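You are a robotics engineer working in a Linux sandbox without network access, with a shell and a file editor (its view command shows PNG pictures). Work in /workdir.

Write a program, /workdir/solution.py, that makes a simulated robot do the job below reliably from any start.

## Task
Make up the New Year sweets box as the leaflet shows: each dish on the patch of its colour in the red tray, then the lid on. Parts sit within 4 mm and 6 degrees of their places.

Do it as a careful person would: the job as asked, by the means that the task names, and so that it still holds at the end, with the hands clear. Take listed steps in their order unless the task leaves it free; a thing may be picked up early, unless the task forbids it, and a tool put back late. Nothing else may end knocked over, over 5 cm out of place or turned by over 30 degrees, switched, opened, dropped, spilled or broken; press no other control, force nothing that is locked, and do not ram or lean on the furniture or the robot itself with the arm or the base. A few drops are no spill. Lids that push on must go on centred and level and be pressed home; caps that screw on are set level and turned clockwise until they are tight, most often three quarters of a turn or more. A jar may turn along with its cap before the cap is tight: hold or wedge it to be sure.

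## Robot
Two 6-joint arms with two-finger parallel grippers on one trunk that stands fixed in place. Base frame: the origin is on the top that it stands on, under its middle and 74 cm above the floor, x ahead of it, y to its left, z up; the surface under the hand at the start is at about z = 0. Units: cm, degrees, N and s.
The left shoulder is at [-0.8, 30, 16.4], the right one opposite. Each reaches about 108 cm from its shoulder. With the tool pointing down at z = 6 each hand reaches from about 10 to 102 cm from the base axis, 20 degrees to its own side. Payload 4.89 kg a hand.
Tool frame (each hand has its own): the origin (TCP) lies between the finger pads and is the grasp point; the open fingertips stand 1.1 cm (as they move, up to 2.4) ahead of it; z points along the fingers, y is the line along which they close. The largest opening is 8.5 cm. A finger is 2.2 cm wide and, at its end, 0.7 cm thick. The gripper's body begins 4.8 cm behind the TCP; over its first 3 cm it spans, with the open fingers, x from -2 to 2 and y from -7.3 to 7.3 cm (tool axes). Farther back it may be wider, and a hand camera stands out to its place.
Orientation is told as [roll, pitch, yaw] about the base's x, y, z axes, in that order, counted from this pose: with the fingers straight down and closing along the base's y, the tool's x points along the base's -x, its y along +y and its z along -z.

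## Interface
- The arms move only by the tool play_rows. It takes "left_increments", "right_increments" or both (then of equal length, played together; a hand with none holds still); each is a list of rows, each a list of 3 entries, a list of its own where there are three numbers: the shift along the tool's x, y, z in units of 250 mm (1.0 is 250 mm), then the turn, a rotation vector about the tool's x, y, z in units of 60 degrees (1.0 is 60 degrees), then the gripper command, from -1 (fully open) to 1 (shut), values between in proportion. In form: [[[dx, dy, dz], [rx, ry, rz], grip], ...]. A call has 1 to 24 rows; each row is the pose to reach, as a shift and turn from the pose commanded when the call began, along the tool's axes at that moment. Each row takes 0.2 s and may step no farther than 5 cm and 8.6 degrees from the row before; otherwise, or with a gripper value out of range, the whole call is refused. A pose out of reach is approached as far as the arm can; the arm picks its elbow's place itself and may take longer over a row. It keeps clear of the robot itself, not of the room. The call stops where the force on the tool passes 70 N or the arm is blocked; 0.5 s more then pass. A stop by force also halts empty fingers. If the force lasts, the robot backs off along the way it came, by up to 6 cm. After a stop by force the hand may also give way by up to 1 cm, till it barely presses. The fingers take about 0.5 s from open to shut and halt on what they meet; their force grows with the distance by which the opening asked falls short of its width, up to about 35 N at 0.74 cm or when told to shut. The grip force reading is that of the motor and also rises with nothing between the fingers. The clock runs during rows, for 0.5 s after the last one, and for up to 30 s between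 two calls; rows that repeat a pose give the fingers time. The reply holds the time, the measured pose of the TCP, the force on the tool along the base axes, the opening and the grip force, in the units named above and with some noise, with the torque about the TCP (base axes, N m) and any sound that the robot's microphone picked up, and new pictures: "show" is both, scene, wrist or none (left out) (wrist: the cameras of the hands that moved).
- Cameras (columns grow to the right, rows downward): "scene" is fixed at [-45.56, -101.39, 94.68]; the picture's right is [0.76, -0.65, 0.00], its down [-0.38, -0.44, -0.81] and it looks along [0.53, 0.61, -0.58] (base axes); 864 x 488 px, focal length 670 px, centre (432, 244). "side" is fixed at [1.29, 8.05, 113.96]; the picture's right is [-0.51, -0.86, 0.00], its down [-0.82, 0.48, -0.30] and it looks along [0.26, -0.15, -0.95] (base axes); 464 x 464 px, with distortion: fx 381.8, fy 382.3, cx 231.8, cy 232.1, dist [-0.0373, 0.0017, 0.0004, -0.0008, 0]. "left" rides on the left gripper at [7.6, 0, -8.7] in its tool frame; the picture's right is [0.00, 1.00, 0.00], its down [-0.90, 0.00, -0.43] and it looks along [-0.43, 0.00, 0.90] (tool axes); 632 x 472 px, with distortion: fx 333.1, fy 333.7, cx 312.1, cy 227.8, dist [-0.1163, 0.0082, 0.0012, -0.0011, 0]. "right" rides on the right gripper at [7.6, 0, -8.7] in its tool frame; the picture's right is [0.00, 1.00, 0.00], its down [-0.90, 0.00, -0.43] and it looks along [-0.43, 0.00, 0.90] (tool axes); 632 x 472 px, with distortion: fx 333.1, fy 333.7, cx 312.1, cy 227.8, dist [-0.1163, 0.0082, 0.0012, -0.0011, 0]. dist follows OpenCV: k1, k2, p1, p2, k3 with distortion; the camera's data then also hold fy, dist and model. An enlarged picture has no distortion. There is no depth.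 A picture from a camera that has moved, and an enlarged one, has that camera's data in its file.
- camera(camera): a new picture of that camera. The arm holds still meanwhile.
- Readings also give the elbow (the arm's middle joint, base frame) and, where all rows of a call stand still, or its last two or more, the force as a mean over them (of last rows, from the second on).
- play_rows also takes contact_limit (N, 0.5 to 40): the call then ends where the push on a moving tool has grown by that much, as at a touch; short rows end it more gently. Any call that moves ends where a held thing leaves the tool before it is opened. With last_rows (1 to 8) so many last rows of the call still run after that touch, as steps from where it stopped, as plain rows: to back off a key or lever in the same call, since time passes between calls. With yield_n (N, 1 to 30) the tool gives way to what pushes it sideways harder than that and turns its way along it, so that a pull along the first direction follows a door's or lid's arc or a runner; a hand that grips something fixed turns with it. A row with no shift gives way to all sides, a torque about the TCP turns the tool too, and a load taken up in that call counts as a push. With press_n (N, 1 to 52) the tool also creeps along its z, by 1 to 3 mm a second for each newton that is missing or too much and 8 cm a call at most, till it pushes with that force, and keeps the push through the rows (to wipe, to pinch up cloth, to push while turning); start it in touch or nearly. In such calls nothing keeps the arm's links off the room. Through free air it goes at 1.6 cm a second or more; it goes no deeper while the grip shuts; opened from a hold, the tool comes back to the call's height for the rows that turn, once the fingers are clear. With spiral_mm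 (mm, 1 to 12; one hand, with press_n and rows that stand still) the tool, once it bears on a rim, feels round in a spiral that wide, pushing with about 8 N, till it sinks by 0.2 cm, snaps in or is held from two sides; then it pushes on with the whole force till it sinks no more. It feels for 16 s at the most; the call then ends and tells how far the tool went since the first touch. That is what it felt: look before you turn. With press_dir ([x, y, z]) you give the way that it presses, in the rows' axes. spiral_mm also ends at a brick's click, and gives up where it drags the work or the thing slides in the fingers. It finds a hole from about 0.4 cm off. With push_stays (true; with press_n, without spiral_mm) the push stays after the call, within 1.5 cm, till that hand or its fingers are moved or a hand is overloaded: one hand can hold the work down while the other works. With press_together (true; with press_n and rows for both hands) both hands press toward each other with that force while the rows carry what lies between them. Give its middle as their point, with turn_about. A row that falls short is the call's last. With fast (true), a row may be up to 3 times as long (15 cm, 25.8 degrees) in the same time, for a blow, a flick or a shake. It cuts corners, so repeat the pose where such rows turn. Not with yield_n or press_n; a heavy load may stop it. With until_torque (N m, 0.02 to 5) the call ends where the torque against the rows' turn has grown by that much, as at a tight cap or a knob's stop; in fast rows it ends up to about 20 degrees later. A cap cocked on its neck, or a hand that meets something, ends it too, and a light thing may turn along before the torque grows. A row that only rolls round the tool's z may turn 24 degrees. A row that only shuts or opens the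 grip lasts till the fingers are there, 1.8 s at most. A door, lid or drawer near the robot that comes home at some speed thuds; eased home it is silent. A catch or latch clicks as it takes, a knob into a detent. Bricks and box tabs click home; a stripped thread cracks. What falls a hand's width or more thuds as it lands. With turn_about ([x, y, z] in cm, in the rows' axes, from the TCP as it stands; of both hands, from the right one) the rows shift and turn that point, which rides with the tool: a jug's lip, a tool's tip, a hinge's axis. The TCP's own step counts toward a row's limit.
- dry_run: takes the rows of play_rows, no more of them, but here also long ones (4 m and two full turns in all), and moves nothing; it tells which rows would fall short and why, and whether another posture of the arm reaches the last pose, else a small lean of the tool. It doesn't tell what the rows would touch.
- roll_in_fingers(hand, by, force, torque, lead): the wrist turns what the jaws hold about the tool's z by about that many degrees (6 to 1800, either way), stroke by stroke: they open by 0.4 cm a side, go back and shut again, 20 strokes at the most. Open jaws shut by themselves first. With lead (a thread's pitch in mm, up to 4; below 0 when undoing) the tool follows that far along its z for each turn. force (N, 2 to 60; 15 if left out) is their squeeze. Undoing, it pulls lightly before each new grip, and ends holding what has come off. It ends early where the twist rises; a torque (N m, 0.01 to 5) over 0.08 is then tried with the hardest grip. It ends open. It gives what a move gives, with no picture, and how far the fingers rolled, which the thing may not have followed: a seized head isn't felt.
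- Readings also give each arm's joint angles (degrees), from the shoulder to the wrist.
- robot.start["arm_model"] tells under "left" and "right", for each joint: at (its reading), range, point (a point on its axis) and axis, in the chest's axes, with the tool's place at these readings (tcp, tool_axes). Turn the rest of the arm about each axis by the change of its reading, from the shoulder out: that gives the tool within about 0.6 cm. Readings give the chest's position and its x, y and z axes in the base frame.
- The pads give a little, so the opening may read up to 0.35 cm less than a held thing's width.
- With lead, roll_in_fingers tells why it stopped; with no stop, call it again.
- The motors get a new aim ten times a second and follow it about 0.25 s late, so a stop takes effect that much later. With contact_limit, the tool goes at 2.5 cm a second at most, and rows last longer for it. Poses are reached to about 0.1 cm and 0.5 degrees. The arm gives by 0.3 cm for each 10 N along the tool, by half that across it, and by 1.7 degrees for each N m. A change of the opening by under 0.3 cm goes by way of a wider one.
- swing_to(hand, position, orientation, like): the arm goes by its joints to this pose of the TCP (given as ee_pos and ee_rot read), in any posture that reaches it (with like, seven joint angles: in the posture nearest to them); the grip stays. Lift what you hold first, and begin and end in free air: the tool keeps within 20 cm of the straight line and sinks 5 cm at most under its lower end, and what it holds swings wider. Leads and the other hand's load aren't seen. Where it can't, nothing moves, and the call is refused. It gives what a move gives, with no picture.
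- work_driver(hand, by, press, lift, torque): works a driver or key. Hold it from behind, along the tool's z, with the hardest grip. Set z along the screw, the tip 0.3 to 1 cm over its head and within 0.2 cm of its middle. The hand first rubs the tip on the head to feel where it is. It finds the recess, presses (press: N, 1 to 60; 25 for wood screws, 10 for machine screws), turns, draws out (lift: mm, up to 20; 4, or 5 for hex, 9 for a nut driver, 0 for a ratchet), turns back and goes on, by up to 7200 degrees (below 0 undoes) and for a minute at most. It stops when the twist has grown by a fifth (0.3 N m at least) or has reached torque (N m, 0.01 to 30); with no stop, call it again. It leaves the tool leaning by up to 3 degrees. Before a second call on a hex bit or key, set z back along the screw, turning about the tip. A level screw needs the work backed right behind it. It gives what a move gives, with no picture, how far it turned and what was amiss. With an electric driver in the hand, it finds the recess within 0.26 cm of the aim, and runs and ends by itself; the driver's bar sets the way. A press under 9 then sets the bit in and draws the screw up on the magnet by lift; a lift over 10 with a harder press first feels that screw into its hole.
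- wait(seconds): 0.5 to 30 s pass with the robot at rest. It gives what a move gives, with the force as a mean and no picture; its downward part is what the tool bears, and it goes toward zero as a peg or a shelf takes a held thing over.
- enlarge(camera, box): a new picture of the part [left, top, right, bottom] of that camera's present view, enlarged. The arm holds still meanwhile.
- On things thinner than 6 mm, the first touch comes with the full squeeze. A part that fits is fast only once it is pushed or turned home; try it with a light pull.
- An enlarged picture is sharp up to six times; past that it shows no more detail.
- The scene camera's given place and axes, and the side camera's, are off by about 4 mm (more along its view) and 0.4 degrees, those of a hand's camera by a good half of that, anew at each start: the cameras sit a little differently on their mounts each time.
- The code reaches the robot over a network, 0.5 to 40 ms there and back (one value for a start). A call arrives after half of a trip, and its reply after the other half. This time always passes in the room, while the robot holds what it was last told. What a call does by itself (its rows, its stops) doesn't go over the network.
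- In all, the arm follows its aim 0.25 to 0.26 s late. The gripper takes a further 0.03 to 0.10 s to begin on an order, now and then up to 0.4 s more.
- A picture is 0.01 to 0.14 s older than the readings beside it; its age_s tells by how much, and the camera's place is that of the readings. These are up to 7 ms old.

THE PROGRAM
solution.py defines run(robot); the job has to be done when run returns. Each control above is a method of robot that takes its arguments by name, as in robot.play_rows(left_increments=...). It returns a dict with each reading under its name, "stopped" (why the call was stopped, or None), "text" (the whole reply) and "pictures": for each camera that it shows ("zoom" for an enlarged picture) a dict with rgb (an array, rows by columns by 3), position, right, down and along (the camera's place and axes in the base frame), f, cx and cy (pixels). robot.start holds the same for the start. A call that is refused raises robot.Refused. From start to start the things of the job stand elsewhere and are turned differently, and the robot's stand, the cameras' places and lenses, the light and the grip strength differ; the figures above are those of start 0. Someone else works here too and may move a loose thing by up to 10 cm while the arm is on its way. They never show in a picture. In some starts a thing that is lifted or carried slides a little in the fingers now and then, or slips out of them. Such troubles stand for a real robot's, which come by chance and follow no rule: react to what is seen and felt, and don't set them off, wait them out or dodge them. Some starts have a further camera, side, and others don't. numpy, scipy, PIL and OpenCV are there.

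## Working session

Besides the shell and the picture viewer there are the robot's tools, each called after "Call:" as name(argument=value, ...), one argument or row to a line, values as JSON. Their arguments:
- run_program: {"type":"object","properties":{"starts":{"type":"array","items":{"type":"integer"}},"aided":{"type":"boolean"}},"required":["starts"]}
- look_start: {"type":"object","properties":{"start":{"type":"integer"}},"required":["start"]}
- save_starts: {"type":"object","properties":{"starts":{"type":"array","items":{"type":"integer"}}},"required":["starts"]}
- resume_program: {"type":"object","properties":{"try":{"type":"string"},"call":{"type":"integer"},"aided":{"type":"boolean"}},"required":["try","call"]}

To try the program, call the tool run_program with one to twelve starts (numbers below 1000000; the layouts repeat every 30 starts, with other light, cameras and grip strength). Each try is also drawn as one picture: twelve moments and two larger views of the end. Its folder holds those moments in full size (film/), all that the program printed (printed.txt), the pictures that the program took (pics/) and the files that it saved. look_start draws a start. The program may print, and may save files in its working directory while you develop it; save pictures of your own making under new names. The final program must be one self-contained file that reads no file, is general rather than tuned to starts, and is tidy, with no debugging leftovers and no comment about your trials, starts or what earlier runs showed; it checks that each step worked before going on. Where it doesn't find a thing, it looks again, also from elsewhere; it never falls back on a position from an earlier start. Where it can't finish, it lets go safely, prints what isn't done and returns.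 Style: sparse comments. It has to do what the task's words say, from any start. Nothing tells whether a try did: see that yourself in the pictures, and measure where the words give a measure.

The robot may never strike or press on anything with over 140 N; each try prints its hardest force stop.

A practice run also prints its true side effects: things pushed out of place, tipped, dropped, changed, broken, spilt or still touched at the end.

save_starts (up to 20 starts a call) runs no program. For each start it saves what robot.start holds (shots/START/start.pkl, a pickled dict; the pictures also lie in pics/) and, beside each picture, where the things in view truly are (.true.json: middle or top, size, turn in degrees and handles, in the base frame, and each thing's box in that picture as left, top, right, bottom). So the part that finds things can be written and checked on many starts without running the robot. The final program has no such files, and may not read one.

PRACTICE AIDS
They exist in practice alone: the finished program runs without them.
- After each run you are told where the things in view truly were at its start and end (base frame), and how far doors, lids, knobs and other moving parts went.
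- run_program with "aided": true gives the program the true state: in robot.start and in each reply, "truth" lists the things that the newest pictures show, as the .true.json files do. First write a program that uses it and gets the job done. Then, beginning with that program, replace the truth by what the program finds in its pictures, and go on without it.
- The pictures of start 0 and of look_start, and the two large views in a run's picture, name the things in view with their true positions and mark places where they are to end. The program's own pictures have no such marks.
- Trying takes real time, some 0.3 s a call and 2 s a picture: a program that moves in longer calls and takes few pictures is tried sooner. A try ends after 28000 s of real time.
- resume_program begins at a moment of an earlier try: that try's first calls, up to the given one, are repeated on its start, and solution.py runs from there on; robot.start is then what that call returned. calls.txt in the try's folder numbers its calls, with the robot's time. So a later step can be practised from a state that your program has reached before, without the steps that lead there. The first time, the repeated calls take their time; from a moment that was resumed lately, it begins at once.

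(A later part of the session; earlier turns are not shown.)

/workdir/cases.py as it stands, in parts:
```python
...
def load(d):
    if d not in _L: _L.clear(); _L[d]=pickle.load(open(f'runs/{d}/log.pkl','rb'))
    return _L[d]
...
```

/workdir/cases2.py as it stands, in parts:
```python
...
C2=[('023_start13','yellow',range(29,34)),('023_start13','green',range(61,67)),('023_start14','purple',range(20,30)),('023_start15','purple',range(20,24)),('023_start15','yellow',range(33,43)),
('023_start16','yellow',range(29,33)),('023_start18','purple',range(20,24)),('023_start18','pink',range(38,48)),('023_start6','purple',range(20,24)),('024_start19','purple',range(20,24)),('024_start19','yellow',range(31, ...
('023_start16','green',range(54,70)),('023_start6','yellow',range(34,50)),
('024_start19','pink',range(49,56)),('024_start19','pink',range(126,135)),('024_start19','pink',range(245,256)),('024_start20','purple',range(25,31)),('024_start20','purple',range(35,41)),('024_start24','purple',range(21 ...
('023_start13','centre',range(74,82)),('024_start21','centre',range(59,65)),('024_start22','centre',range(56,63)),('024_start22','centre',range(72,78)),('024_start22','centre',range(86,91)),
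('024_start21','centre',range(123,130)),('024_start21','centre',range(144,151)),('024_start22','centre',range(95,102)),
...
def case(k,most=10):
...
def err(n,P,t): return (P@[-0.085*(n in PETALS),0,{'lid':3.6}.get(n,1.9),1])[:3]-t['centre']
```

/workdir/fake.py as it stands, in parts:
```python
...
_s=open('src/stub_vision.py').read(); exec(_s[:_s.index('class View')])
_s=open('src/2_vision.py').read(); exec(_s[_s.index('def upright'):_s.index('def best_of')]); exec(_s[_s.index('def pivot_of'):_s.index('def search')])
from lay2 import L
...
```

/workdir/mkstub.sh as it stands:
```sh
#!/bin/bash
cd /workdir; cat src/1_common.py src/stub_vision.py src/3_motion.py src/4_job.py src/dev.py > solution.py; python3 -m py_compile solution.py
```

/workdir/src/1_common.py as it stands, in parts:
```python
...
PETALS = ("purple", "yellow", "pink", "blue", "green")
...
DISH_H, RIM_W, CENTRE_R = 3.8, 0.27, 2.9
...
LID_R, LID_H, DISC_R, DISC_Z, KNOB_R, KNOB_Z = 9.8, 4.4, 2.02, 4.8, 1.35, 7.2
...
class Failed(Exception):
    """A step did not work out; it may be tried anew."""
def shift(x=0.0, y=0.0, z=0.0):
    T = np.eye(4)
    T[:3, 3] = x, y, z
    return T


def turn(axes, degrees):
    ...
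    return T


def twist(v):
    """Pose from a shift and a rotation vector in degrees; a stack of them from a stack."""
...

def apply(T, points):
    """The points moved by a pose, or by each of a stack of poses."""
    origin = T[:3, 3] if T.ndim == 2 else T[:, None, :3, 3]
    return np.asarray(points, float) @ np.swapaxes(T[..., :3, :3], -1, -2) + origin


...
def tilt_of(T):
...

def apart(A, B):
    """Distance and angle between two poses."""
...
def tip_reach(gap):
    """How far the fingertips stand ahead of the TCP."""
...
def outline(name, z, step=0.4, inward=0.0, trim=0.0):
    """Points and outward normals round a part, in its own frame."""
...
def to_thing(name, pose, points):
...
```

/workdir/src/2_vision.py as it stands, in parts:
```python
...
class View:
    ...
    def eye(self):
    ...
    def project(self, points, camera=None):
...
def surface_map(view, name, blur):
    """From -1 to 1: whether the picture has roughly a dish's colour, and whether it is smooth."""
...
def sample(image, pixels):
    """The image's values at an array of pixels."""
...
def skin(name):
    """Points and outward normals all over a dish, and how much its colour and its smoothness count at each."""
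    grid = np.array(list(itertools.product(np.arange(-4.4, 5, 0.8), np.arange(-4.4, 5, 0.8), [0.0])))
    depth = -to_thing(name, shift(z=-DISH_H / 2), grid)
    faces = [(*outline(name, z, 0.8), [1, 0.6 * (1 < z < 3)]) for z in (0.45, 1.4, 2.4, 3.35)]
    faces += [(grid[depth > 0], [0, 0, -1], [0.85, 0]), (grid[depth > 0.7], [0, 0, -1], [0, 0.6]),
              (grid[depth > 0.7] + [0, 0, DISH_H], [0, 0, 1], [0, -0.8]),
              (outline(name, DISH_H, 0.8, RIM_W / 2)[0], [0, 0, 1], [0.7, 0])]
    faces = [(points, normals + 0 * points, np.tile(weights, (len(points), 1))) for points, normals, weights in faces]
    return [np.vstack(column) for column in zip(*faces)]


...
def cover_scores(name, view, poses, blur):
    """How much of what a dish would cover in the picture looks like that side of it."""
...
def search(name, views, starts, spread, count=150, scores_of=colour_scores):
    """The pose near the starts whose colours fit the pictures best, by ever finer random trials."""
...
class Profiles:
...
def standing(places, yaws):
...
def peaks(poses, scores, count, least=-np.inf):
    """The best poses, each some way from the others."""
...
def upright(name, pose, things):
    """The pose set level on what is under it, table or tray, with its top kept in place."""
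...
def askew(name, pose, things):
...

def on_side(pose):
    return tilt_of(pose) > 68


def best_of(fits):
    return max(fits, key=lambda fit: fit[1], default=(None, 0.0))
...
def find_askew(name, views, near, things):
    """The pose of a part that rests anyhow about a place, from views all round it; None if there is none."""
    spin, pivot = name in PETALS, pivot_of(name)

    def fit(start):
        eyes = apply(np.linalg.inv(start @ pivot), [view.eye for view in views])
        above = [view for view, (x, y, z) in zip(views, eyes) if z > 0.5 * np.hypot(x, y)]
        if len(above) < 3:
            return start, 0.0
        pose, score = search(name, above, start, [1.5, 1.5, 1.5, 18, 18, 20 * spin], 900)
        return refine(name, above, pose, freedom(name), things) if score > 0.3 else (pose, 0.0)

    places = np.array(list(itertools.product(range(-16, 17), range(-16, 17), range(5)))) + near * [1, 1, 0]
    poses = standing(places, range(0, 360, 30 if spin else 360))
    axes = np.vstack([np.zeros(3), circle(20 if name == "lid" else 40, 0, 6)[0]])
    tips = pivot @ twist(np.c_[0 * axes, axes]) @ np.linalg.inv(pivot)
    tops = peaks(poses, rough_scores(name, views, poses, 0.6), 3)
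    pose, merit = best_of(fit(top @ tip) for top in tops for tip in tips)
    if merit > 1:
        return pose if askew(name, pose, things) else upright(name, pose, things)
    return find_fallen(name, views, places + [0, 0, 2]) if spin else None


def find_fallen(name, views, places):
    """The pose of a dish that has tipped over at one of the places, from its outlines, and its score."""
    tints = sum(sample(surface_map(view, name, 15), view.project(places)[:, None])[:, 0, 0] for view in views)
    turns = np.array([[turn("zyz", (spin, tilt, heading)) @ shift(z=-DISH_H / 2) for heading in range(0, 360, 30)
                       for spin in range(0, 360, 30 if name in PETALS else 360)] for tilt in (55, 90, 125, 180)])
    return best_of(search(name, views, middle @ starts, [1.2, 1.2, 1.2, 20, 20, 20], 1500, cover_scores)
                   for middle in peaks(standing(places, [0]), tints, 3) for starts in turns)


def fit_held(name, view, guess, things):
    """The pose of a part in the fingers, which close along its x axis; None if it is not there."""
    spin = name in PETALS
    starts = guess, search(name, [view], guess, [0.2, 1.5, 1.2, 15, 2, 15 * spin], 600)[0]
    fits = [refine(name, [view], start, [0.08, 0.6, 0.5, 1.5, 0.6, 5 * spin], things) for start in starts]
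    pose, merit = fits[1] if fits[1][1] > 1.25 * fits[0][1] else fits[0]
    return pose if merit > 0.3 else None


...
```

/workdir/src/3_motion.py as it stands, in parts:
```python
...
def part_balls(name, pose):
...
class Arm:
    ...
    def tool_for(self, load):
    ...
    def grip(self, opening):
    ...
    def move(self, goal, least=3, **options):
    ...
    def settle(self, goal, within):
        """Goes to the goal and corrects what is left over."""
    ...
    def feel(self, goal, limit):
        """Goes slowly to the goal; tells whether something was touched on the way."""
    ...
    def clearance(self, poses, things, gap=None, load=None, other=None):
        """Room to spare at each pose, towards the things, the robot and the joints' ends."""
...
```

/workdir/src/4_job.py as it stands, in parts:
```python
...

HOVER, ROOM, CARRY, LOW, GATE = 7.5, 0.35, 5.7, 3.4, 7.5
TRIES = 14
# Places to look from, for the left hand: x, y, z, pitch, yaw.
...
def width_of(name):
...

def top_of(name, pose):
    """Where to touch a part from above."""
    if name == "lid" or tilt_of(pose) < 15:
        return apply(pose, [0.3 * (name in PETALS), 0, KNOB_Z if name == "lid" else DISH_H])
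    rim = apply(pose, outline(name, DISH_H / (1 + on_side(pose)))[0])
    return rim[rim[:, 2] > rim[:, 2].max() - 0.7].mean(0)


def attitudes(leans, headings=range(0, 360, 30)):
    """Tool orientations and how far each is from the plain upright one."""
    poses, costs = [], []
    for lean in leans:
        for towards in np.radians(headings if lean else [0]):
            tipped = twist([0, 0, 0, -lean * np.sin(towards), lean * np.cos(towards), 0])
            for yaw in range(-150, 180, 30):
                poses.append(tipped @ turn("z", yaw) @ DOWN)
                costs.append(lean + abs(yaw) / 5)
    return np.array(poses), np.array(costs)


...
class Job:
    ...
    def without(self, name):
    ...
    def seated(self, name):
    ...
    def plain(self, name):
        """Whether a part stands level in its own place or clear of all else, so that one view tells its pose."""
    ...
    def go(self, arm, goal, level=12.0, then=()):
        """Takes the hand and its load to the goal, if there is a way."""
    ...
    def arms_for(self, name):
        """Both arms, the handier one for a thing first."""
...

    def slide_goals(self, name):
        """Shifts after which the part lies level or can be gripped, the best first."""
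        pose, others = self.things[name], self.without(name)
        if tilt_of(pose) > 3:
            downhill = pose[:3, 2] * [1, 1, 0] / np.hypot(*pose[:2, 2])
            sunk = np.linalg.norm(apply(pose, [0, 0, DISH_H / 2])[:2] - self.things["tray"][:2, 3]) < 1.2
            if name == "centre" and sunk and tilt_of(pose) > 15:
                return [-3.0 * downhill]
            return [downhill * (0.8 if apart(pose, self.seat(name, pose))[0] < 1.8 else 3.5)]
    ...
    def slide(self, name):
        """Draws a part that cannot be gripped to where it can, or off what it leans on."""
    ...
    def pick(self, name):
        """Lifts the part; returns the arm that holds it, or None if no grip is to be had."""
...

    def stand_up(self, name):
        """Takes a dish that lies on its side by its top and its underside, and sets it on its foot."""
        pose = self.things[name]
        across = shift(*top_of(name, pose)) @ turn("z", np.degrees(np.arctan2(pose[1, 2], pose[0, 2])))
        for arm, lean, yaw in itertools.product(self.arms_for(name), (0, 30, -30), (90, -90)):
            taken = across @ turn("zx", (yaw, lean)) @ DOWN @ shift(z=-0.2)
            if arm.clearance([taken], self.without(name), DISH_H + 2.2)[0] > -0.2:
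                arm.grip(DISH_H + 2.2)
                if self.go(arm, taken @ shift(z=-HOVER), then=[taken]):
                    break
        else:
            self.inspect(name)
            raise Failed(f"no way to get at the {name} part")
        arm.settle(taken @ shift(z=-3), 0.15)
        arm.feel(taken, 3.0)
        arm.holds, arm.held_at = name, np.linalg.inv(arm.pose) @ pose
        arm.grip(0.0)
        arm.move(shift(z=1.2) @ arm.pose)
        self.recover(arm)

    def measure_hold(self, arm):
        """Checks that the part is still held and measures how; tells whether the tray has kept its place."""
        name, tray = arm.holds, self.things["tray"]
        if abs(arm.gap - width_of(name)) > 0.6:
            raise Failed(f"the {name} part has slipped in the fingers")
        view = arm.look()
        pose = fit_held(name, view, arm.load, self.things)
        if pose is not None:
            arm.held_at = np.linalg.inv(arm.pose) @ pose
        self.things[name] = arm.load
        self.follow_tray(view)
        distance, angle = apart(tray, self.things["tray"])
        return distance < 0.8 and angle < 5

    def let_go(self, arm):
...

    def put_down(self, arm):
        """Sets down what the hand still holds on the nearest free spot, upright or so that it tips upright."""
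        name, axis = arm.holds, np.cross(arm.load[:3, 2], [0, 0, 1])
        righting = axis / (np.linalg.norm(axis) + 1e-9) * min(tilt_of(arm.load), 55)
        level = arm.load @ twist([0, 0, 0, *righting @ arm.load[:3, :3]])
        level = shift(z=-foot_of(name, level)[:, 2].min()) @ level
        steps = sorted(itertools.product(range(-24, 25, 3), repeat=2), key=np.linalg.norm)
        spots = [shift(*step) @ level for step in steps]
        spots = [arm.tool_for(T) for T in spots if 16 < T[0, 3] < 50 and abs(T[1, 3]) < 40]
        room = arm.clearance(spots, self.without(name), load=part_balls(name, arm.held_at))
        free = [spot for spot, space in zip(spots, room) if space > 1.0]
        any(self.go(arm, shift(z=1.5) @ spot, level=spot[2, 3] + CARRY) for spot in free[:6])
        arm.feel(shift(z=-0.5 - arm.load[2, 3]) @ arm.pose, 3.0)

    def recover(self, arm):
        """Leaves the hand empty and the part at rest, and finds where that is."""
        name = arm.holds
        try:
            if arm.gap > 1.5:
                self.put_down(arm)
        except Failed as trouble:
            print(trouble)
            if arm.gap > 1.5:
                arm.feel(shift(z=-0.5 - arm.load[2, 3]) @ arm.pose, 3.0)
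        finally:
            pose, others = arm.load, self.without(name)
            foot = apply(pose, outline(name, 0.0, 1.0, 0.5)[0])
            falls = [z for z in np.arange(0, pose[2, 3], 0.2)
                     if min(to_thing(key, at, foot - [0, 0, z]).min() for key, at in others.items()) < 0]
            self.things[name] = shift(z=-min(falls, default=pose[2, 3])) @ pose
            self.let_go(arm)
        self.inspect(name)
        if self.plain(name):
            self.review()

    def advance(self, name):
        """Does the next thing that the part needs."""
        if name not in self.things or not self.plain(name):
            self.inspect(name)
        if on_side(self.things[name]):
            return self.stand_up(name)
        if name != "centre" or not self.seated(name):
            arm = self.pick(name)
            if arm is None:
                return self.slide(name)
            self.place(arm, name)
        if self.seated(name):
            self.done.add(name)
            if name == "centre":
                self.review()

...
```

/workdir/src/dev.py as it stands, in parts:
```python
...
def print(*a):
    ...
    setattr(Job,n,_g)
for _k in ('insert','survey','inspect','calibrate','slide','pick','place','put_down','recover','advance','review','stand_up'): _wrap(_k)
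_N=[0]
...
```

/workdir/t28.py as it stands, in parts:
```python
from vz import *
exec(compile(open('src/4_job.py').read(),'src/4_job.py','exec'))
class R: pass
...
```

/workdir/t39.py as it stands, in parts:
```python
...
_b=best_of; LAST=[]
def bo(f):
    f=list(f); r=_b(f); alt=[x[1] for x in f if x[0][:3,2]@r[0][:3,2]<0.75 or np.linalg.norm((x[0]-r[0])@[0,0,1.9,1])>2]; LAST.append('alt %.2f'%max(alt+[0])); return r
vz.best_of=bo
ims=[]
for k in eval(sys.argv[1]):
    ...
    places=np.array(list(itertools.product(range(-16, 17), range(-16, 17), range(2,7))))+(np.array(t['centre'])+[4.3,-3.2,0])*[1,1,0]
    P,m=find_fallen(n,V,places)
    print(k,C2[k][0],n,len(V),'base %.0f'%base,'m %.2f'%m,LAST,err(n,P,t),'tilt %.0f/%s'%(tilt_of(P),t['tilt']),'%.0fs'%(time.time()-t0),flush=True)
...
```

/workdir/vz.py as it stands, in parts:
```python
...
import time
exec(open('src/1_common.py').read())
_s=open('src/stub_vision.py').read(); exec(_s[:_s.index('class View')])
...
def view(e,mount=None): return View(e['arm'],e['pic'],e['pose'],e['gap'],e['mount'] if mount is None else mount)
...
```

```bash
cd /workdir && export OMP_NUM_THREADS=1 OPENBLAS_NUM_THREADS=1 && cat > t41.py <<'E'
from cases2 import *
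import sys,vz
def mk(name,topw,wall):
    grid = np.array(list(itertools.product(np.arange(-4.4, 5, 0.8), np.arange(-4.4, 5, 0.8), [0.0])))
    depth = -to_thing(name, shift(z=-DISH_H / 2), grid)
    faces = [(*outline(name, z, 0.8), [1, wall * (1 < z < 3)]) for z in (0.45, 1.4, 2.4, 3.35)]
    faces += [(grid[depth > 0], [0, 0, -1], [0.85, 0]), (grid[depth > 0.7], [0, 0, -1], [0, 0.6]),
              (grid[depth > 0.7] + [0, 0, DISH_H], [0, 0, 1], topw),
              (outline(name, DISH_H, 0.8, RIM_W / 2)[0], [0, 0, 1], [0.7, 0])]
    faces = [(points, normals + 0 * points, np.tile(weights, (len(points), 1))) for points, normals, weights in faces]
    return [np.vstack(column) for column in zip(*faces)]
C={k:case(k) for k in (20,26,42,43,44)}
for topw,wall in (([0,-0.8],0.6),([0.7,-1],0.6),([0.7,-1.5],1.2),([0,-1.5],1.5)):
  S=mk('centre',topw,wall); vz.skin=lambda n:S
  for k,(n,V,t,th,base) in C.items():
    g=list(itertools.product(range(30,181,10),range(0,360,10)))
    poses=np.array([shift(*th['tray'][:2,3],3.9)@turn('yz',a)@shift(z=-1.9) for a in g])
    sc=np.mean([cover_scores(n,v,poses,0.15) for v in V],0); b=sc.argmax()
    far=poses[:,:3,2]@poses[b,:3,2]<0.7
    print(topw,wall,k,'best',g[b],'%.2f'%sc[b],'alt',g[np.where(far,sc,-9).argmax()],'%.2f'%sc[far].max(),'true tilt',t['tilt'])
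E
python3 t41.py
```

```text
[0, -0.8] 0.6 20 best (160, 250) 0.44 alt (60, 230) 0.42 true tilt 50
[0, -0.8] 0.6 26 best (110, 90) 0.42 alt (140, 260) 0.40 true tilt 121
[0, -0.8] 0.6 42 best (70, 280) 0.41 alt (150, 280) 0.36 true tilt 65
[0, -0.8] 0.6 43 best (60, 290) 0.39 alt (150, 280) 0.37 true tilt 65
[0, -0.8] 0.6 44 best (60, 290) 0.36 alt (120, 230) 0.31 true tilt 65
[0.7, -1] 0.6 20 best (50, 230) 0.61 alt (40, 300) 0.50 true tilt 50
[0.7, -1] 0.6 26 best (110, 90) 0.45 alt (140, 260) 0.40 true tilt 121
[0.7, -1] 0.6 42 best (60, 290) 0.49 alt (70, 340) 0.37 true tilt 65
[0.7, -1] 0.6 43 best (60, 290) 0.45 alt (150, 280) 0.37 true tilt 65
[0.7, -1] 0.6 44 best (60, 290) 0.42 alt (120, 230) 0.31 true tilt 65
[0.7, -1.5] 1.2 20 best (40, 230) 0.77 alt (50, 300) 0.57 true tilt 50
[0.7, -1.5] 1.2 26 best (110, 90) 0.50 alt (130, 260) 0.41 true tilt 121
[0.7, -1.5] 1.2 42 best (60, 290) 0.62 alt (70, 240) 0.43 true tilt 65
[0.7, -1.5] 1.2 43 best (60, 290) 0.55 alt (110, 110) 0.41 true tilt 65
[0.7, -1.5] 1.2 44 best (60, 290) 0.51 alt (110, 110) 0.35 true tilt 65
[0, -1.5] 1.5 20 best (50, 230) 0.62 alt (60, 290) 0.47 true tilt 50
[0, -1.5] 1.5 26 best (110, 90) 0.50 alt (130, 260) 0.42 true tilt 121
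[0, -1.5] 1.5 42 best (60, 290) 0.59 alt (70, 240) 0.40 true tilt 65
[0, -1.5] 1.5 43 best (60, 290) 0.53 alt (110, 110) 0.42 true tilt 65
[0, -1.5] 1.5 44 best (60, 290) 0.49 alt (110, 110) 0.36 true tilt 65
```

```bash
cd /workdir && export OMP_NUM_THREADS=1 OPENBLAS_NUM_THREADS=1 && python3 - <<'E'
def rep(a,b,cnt=1):
    global s
    assert s.count(a)==cnt,(a,s.count(a)); s=s.replace(a,b)
p='src/2_vision.py'; s=open(p).read()
rep("[1, 0.6 * (1 < z < 3)]","[1, 1.2 * (1 < z < 3)]")
rep("[0, 0, 1], [0, -0.8]),",'[0, 0, 1], [0.7 * (name == "centre"), -1.5]),')
rep("[0, 0, -1], [0, 0.6]),","[0, 0, -1], [0, 1.0]),")
open(p,'w').write(s)
E
(python3 t39.py "(12,13,16,18,19,32,34,35,39,40,14)" /tmp/m1.png > /tmp/o1 2>&1 &  python3 t39.py "(20,21,25,26,27,42,43,44,48,45,15,36,38,17)" /tmp/m2.png > /tmp/o2 2>&1; wait); cat /tmp/o1 /tmp/o2 | sort -n
```

```text
12 023_start6 yellow 8 base 40 m 1.01 ['alt 0.75'] [ 0.14  0.   -0.23] tilt 86/90 43s
13 024_start19 pink 7 base 79 m 1.05 ['alt 0.90'] [ 0.33  0.22 -0.63] tilt 94/90 32s
14 024_start19 pink 8 base 82 m 0.93 ['alt 0.81'] [ 0.15 -0.09 -0.39] tilt 80/90 35s
15 024_start19 pink 8 base 79 m 0.94 ['alt 0.81'] [ 0.19 -0.11 -0.44] tilt 80/90 47s
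16 024_start20 purple 6 base 82 m 0.87 ['alt 0.67'] [ 0.   -0.24 -0.16] tilt 91/90 25s
17 024_start20 purple 6 base 84 m 0.90 ['alt 0.57'] [-0.11 -0.05  0.08] tilt 85/90 33s
18 024_start24 purple 6 base 90 m 0.78 ['alt 0.60'] [ 0.02 -0.12  0.04] tilt 85/90 28s
19 024_start24 purple 6 base 77 m 1.02 ['alt 0.81'] [-0.12  0.04 -0.06] tilt 179/180 29s
20 023_start13 centre 4 base 35 m 0.91 ['alt 0.56'] [ 0.29  0.08 -1.63] tilt 48/50 16s
21 024_start21 centre 6 base 103 m 0.82 ['alt 0.43'] [-0.02  0.25 -0.23] tilt 11/0 19s
25 024_start21 centre 7 base 91 m 1.02 ['alt 0.83'] [-0.    0.1  -0.21] tilt 176/180 20s
26 024_start21 centre 7 base 86 m 0.75 ['alt 0.67'] [ 1.62  5.24 -1.53] tilt 15/121 20s
27 024_start22 centre 7 base 80 m 0.75 ['alt 0.67'] [ 0.18  0.28 -0.26] tilt 91/90 19s
32 026_start25 purple 9 base 90 m 0.78 ['alt 0.32'] [-0.1  -0.06 -0.08] tilt 62/62 48s
34 026_start26 blue 9 base 89 m 0.88 ['alt 0.68'] [-0.07 -0.21 -0.26] tilt 85/90 54s
35 026_start26 green 9 base 91 m 0.77 ['alt 0.20'] [ 0.    0.07 -0.19] tilt 57/56 56s
36 026_start26 green 6 base 99 m 0.71 ['alt 0.25'] [ 0.02 -0.01 -0.04] tilt 55/56 35s
38 026_start26 green 7 base 94 m 0.72 ['alt 0.11'] [ 0.05  0.03 -0.09] tilt 48/49 43s
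39 026_start26 green 8 base 84 m 0.79 ['alt 0.42'] [ 0.02 -0.25 -0.22] tilt 68/68 46s
40 026_start26 green 6 base 76 m 1.04 ['alt 0.96'] [ 0.22  0.02 -0.17] tilt 177/180 27s
42 026_start27 centre 6 base 72 m 0.69 ['alt 0.65'] [ 1.8   5.21 -0.76] tilt 13/65 21s
43 026_start27 centre 9 base 88 m 0.66 ['alt 0.57'] [ 1.93  5.41 -0.85] tilt 18/65 30s
44 026_start27 centre 7 base 88 m 0.61 ['alt 0.53'] [ 1.68  5.42 -1.12] tilt 26/65 25s
45 026_start27 centre 6 base 92 m 0.98 ['alt 0.63'] [ 0.24 -0.18  0.05] tilt 10/0 23s
48 026_start28 centre 5 base 78 m 0.70 ['alt 0.69'] [ 1.97  3.79 -0.72] tilt 28/11 16s
```

```bash
cd /workdir && export OMP_NUM_THREADS=1 OPENBLAS_NUM_THREADS=1 && python3 - <<'E'
def rep(a,b,cnt=1):
    global s
    assert s.count(a)==cnt,(a,s.count(a)); s=s.replace(a,b)
def between(a,b,new):
    global s
    i=s.index(a); j=s.index(b,i); s=s[:i]+new+s[j:]
p='src/2_vision.py'; s=open(p).read()
rep("[1, 1.2 * (1 < z < 3)]","[1, 0.8 * (1 < z < 3)]")
rep("[0, 0, -1], [0, 1.0]),","[0, 0, -1], [0, 0.8]),")
between('def find_fallen(','def fit_held(','''def find_fallen(name, views, places, things):
    """The pose of a dish that has tipped over at one of the places, from its outlines, and its score."""
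    def vacant(middles):
        return np.min([to_thing(key, at, middles) for key, at in things.items()], axis=0) > 1.5

    places = places[vacant(places)]
    tints = sum(sample(surface_map(view, name, 15), view.project(places)[:, None])[:, 0, 0] for view in views)
    turns = np.array([[turn("zyz", (spin, tilt, heading)) @ shift(z=-DISH_H / 2) for heading in range(0, 360, 30)
                       for spin in range(0, 360, 30 if name in PETALS else 360)] for tilt in (55, 90, 125, 180)])
    fits = [search(name, views, middle @ starts, [1.2, 1.2, 1.2, 20, 20, 20], 1500, cover_scores)
            for middle in peaks(standing(places, [0]), tints, 3) for starts in turns]
    return best_of(fit for fit in fits if vacant(apply(fit[0], [0, 0, DISH_H / 2])))


''')
open(p,'w').write(s)
s=open('t39.py').read().replace("find_fallen(n,V,places)","find_fallen(n,V,places,th)").replace("f=list(f); r=_b(f); alt","f=list(f); r=_b(f)\n    if r[0] is None: return np.eye(4),0\n    alt"); open('t39.py','w').write(s)
E
(python3 t39.py "(12,13,16,18,19,32,34,35,39,40,14)" /tmp/m1.png > /tmp/o1 2>&1 &  python3 t39.py "(20,21,25,26,27,42,43,44,48,45,15,36,38,17)" /tmp/m2.png > /tmp/o2 2>&1; wait); cat /tmp/o1 /tmp/o2 | sort -n
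```

```text
12 023_start6 yellow 8 base 40 m 0.00 [] [-35.88 -23.7   -1.  ] tilt 0/90 41s
13 024_start19 pink 7 base 79 m 0.96 ['alt 0.83'] [ 0.27  0.2  -0.42] tilt 93/90 33s
14 024_start19 pink 8 base 82 m 0.84 ['alt 0.74'] [ 0.08 -0.03 -0.34] tilt 79/90 42s
15 024_start19 pink 8 base 79 m 0.85 ['alt 0.74'] [ 0.2  -0.15 -0.43] tilt 81/90 36s
16 024_start20 purple 6 base 82 m 0.78 ['alt 0.62'] [-0.02 -0.15 -0.02] tilt 91/90 26s
17 024_start20 purple 6 base 84 m 0.82 ['alt 0.52'] [-0.04 -0.01  0.15] tilt 86/90 26s
18 024_start24 purple 6 base 90 m 0.70 ['alt 0.54'] [ 0.06 -0.16  0.05] tilt 87/90 28s
19 024_start24 purple 6 base 77 m 0.94 ['alt 0.72'] [-0.03  0.02 -0.08] tilt 178/180 28s
20 023_start13 centre 4 base 35 m 0.00 [] [-32.   -2.1  -2. ] tilt 0/50 12s
21 024_start21 centre 6 base 103 m 0.77 ['alt 0.43'] [-0.08  0.15 -0.29] tilt 17/0 19s
25 024_start21 centre 7 base 91 m 0.94 ['alt 0.77'] [ 0.04  0.12 -0.27] tilt 176/180 23s
26 024_start21 centre 7 base 86 m 0.57 ['alt 0.48'] [ 0.16  1.3  -0.68] tilt 87/121 23s
27 024_start22 centre 7 base 80 m 0.70 ['alt 0.63'] [ 0.14  0.31 -0.28] tilt 91/90 22s
32 026_start25 purple 9 base 90 m 0.75 ['alt 0.32'] [ 0.07 -0.04 -0.23] tilt 60/62 39s
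34 026_start26 blue 9 base 89 m 0.80 ['alt 0.63'] [-0.03 -0.15 -0.1 ] tilt 87/90 41s
35 026_start26 green 9 base 91 m 0.74 ['alt 0.24'] [-0.03  0.03 -0.21] tilt 53/56 40s
36 026_start26 green 6 base 99 m 0.67 ['alt 0.27'] [-0.07  0.02 -0.07] tilt 55/56 26s
38 026_start26 green 7 base 94 m 0.70 ['alt 0.16'] [ 0.06  0.06 -0.19] tilt 46/49 29s
39 026_start26 green 8 base 84 m 0.75 ['alt 0.42'] [ 0.06 -0.15 -0.22] tilt 66/68 33s
40 026_start26 green 6 base 76 m 0.95 ['alt 0.86'] [ 0.31  0.04 -0.28] tilt 178/180 28s
42 026_start27 centre 6 base 72 m 0.62 ['alt 0.48'] [ 0.08  0.02 -0.03] tilt 59/65 18s
43 026_start27 centre 9 base 88 m 0.55 ['alt 0.48'] [0.32 0.07 0.27] tilt 54/65 30s
44 026_start27 centre 7 base 88 m 0.51 ['alt 0.44'] [0.34 0.04 0.4 ] tilt 51/65 21s
45 026_start27 centre 6 base 92 m 0.96 ['alt 0.51'] [ 0.22 -0.24 -0.09] tilt 12/0 18s
48 026_start28 centre 5 base 78 m 0.71 ['alt 0.42'] [0.49 1.43 0.53] tilt 27/11 17s
```

```bash
cd /workdir && export OMP_NUM_THREADS=1 OPENBLAS_NUM_THREADS=1 && python3 - <<'E'
def rep(a,b,cnt=1):
    global s
    assert s.count(a)==cnt,(a,s.count(a)); s=s.replace(a,b)
def between(a,b,new):
    global s
    i=s.index(a); j=s.index(b,i); s=s[:i]+new+s[j:]
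p='src/1_common.py'; s=open(p).read()
rep('''def apply(T, points):''','''def towards(a, b, most=180):
    """The turn that brings one direction towards another, by so many degrees at most."""
    axis = np.cross(a, b)
    sine = np.linalg.norm(axis) + 1e-9
    return twist([0, 0, 0, *axis / sine * min(most, np.degrees(np.arctan2(sine, np.dot(a, b))))])


def apply(T, points):''')
open(p,'w').write(s)

p='src/2_vision.py'; s=open(p).read()
rep("[1, 0.8 * (1 < z < 3)]","[1, 0.6 * (1 < z < 3)]")
rep("[0, 0, -1], [0, 0.8]),","[0, 0, -1], [0, 0.6]),")
rep("for key, at in things.items()], axis=0) > 1.5","for key, at in things.items()], axis=0) > 0.5")
rep('''def on_side(pose):
    return tilt_of(pose) > 68


''','')
rep('''    if merit > 1:
        return pose if askew(name, pose, things) else upright(name, pose, things)
    return find_fallen(name, views, places + [0, 0, 2]) if spin else None
''','''    if merit > 1:
        return pose if askew(name, pose, things) else upright(name, pose, things)
    pose, score = find_fallen(name, views, places + [0, 0, 2], things) if name != "lid" else (None, 0)
    return pose if score > 0.45 and tilt_of(pose) > 30 else None
''')
open(p,'w').write(s)

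p='src/4_job.py'; s=open(p).read()
between('def top_of(','def attitudes(','''def holds_of(name):
    """Tool poses, in a dish's frame, that get some hold on it from any side, and its width there."""
    jaws = [(turn("z", yaw), width_of(name)) for yaw in range(90, 450, 180 if name in PETALS else 15)]
    jaws += [(turn("x", roll), DISH_H) for roll in (90, -90)]
    for (across, width), side, depth in itertools.product(jaws, range(0, 360, 15), np.arange(0.3, -3.5, -0.5)):
        tips = shift(z=DISH_H / 2) @ across @ turn("y", side) @ shift(z=depth)
        pads = apply(tips, [(0, width / 2 - 0.4, -0.7), (0, 0.4 - width / 2, -0.7)])
        if to_thing(name, np.eye(4), pads).max() < 0 and tips[2, 0] > -0.35:
            yield tips @ shift(z=-tip_reach(width)), width


def top_of(name, pose):
    """Where to touch a part from above."""
    if name == "lid" or tilt_of(pose) < 15:
        return apply(pose, [0.3 * (name in PETALS), 0, KNOB_Z if name == "lid" else DISH_H])
    rims = part_balls(name, pose)[:, :3]
    return rims[rims[:, 2] > rims[:, 2].max() - 0.7].mean(0) + [0, 0, 0.6]


''')
rep('''    def slide_goals(self, name):''','''    def hold_plans(self, name):
        """The hands, holds and openings for lifting a dish out, those first that leave it most upright."""
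        pose, plans = self.things[name], []
        for (rank, arm), (hold, width) in itertools.product(enumerate(self.arms_for(name)), holds_of(name)):
            lean = 180 - tilt_of(pose @ hold)
            if lean < MOST_LEAN:
                room = arm.clearance([pose @ hold @ shift(z=-z) for z in (0, 3, HOVER)], self.without(name), width + 1.6)
                left = max(0, 180 - tilt_of(hold) - MOST_LEAN)
                shallow = np.linalg.norm(hold[:3, 3] - [0, 0, DISH_H / 2])
                if room.min() > -0.1:
                    plans.append((lean / 40 + left / 20 + shallow / 2 + rank - min(room.min(), 1), arm, hold, width + 1.6))
        return [plan[1:] for plan in sorted(plans, key=lambda plan: plan[0])]

    def slide_goals(self, name):''')
rep('HOVER, ROOM, CARRY, LOW, GATE = 7.5, 0.35, 5.7, 3.4, 7.5\nTRIES = 14','HOVER, ROOM, CARRY, LOW, GATE = 7.5, 0.35, 5.7, 3.4, 7.5\nMOST_LEAN, TRIES = 55, 14')
between('    def stand_up(self, name):','    def measure_hold(','''    def lift_out(self, name):
        """Takes a tipped dish by whatever hold there is and sets it on the table; tells whether there was one."""
        pose = self.things[name]
        for arm, hold, opening in self.hold_plans(name)[:24:2]:
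            arm.grip(opening)
            if self.go(arm, pose @ hold @ shift(z=-HOVER), then=[pose @ hold]):
                break
        else:
            return False
        arm.settle(pose @ hold @ shift(z=-HOVER), 0.15)
        arm.feel(pose @ hold, 3.0)
        if apart(arm.pose, pose @ hold)[0] > 0.8:
            self.let_go(arm)
            raise Failed(f"the fingers did not get round the {name} part")
        arm.holds, arm.held_at = name, np.linalg.inv(arm.pose) @ pose
        arm.grip(0.0)
        arm.move(shift(z=1.2) @ arm.pose)
        self.recover(arm)
        return True

''')
between('    def put_down(self, arm):','    def recover(','''    def put_down(self, arm):
        """Sets down what the hand still holds on the nearest free spot, upright or so that it tips upright."""
        name, back = arm.holds, -arm.pose[:3, 2]
        level = towards(apply(towards(back, arm.load[:3, 2], MOST_LEAN), back), [0, 0, 1])[:3, :3] @ arm.load[:3, :3]
        level = twist([0, 0, 0, *Rotation.from_matrix(level).as_rotvec(degrees=True)])
        level = shift(*arm.load[:2, 3], 0.4 - part_balls(name, level)[:, 2].min()) @ level
        steps = sorted(itertools.product(range(-24, 25, 3), range(-24, 25, 3), (0, 45, -45, 90, -90, 180)),
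                       key=lambda step: np.hypot(*step[:2]) + abs(step[2]) / 6)
        spots = [shift(x, y) @ level @ twist([0, 0, 0, *yaw * level[2, :3]]) for x, y, yaw in steps]
        spots = [arm.tool_for(T) for T in spots if 16 < T[0, 3] < 50 and abs(T[1, 3]) < 40]
        room = arm.clearance(spots, self.without(name), load=part_balls(name, arm.held_at))
        free = [spot for spot, space in zip(spots, room) if space > 1.0]
        any(self.go(arm, shift(z=1.5) @ spot, level=spot[2, 3] + CARRY) for spot in free[:60:5])
        arm.feel(shift(z=-0.8 - part_balls(name, arm.load)[:, 2].min()) @ arm.pose, 3.0)

''')
rep('''        if on_side(self.things[name]):
            return self.stand_up(name)
        if name != "centre" or not self.seated(name):
            arm = self.pick(name)
            if arm is None:
                return self.slide(name)
''','''        if name != "centre" or not self.seated(name):
            arm = self.pick(name) if tilt_of(self.things[name]) < 45 else None
            if arm is None:
                if name == "lid" or self.plain(name) or not self.lift_out(name):
                    self.slide(name)
                return
''')
open(p,'w').write(s)
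p='src/dev.py'; s=open(p).read(); rep("'stand_up'","'lift_out'"); open(p,'w').write(s)
p='sq.py'; s=open(p).read(); rep("stand_up","lift_out"); open(p,'w').write(s)
E
cat > t42.py <<'E'
from cases2 import *
import sys
OUT={}
for k in eval(sys.argv[1]):
    n,V,t,th,base=case(k); t0=time.time(); P=find_askew(n,V,np.array(t['centre'])+[4.3,-3.2,0],th)
    print(k,C2[k][0],n,len(V),'base %.0f'%base,*(('NONE',t['tilt']) if P is None else (err(n,P,t),'tilt %.0f/%s'%(tilt_of(P),t['tilt']))),'%.0fs'%(time.time()-t0),flush=True)
    pickle.dump((n,P,th,load(C2[k][0])[C2[k][2][0]]['done']),open(f'/tmp/fit{k}.pkl','wb'))
E
(timeout 560 python3 t42.py "(12,14,16,18,19,32,35,39,40)" > /tmp/o1 2>&1 & timeout 560 python3 t42.py "(20,25,26,27,42,43,44,48,34,37,38,2,7,13)" > /tmp/o2 2>&1; wait); cat /tmp/o1 /tmp/o2 | sort -n
```

```text
2 023_start14 purple 5 base 20 [ 0.11 -0.01  0.01] tilt 25/25 18s
7 023_start18 pink 3 base 22 [ 0.03 -0.01  0.05] tilt 29/30 9s
12 023_start6 yellow 8 base 40 [ 0.18 -0.01 -0.51] tilt 84/90 91s
13 024_start19 pink 7 base 79 [ 0.27  0.06 -0.11] tilt 94/90 60s
14 024_start19 pink 8 base 82 [ 0.15 -0.09 -0.39] tilt 80/90 74s
16 024_start20 purple 6 base 82 [-0.02 -0.11 -0.01] tilt 86/90 41s
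18 024_start24 purple 6 base 90 [ 0.   -0.2   0.01] tilt 89/90 42s
19 024_start24 purple 6 base 77 [-0.11  0.02 -0.13] tilt 179/180 48s
20 023_start13 centre 4 base 35 [ 0.27  0.12 -1.98] tilt 47/50 24s
25 024_start21 centre 7 base 91 [ 0.03 -0.03 -0.1 ] tilt 3/180 8s
26 024_start21 centre 7 base 86 [ 0.41  2.35 -1.66] tilt 63/121 35s
27 024_start22 centre 7 base 80 [ 0.1   0.29 -0.22] tilt 91/90 35s
32 026_start25 purple 9 base 90 [-0.03  0.01 -0.22] tilt 62/62 73s
34 026_start26 blue 9 base 89 [-0.06 -0.11 -0.11] tilt 88/90 71s
35 026_start26 green 9 base 91 [-0.03  0.03 -0.21] tilt 53/56 79s
37 026_start26 green 7 base 91 [-0.06  0.03  0.05] tilt 39/39 22s
38 026_start26 green 7 base 94 [ 0.07 -0.03 -0.02] tilt 49/49 24s
39 026_start26 green 8 base 84 [ 0.09 -0.13 -0.26] tilt 66/68 63s
42 026_start27 centre 6 base 72 [0.32 0.1  0.16] tilt 57/65 27s
43 026_start27 centre 9 base 88 [0.34 0.11 0.21] tilt 55/65 36s
44 026_start27 centre 7 base 88 [ 0.76  1.96 -0.72] tilt 65/65 25s
48 026_start28 centre 5 base 78 [-0.02  0.    0.07] tilt 11/11 4s
```

```bash
cd /workdir && wc -l src/*.py && cat mk.sh
```

```text
  173 src/1_common.py
  530 src/2_vision.py
  326 src/3_motion.py
  596 src/4_job.py
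  104 src/dev.py
   25 src/drops.py
    1 src/modes.py
   17 src/probe.py
   14 src/resume.py
   29 src/stub_vision.py
 1815 total
#!/bin/bash
cd /workdir; cat src/1_common.py src/2_vision.py src/3_motion.py src/4_job.py "$@" > solution.py; python3 -m py_compile solution.py
```

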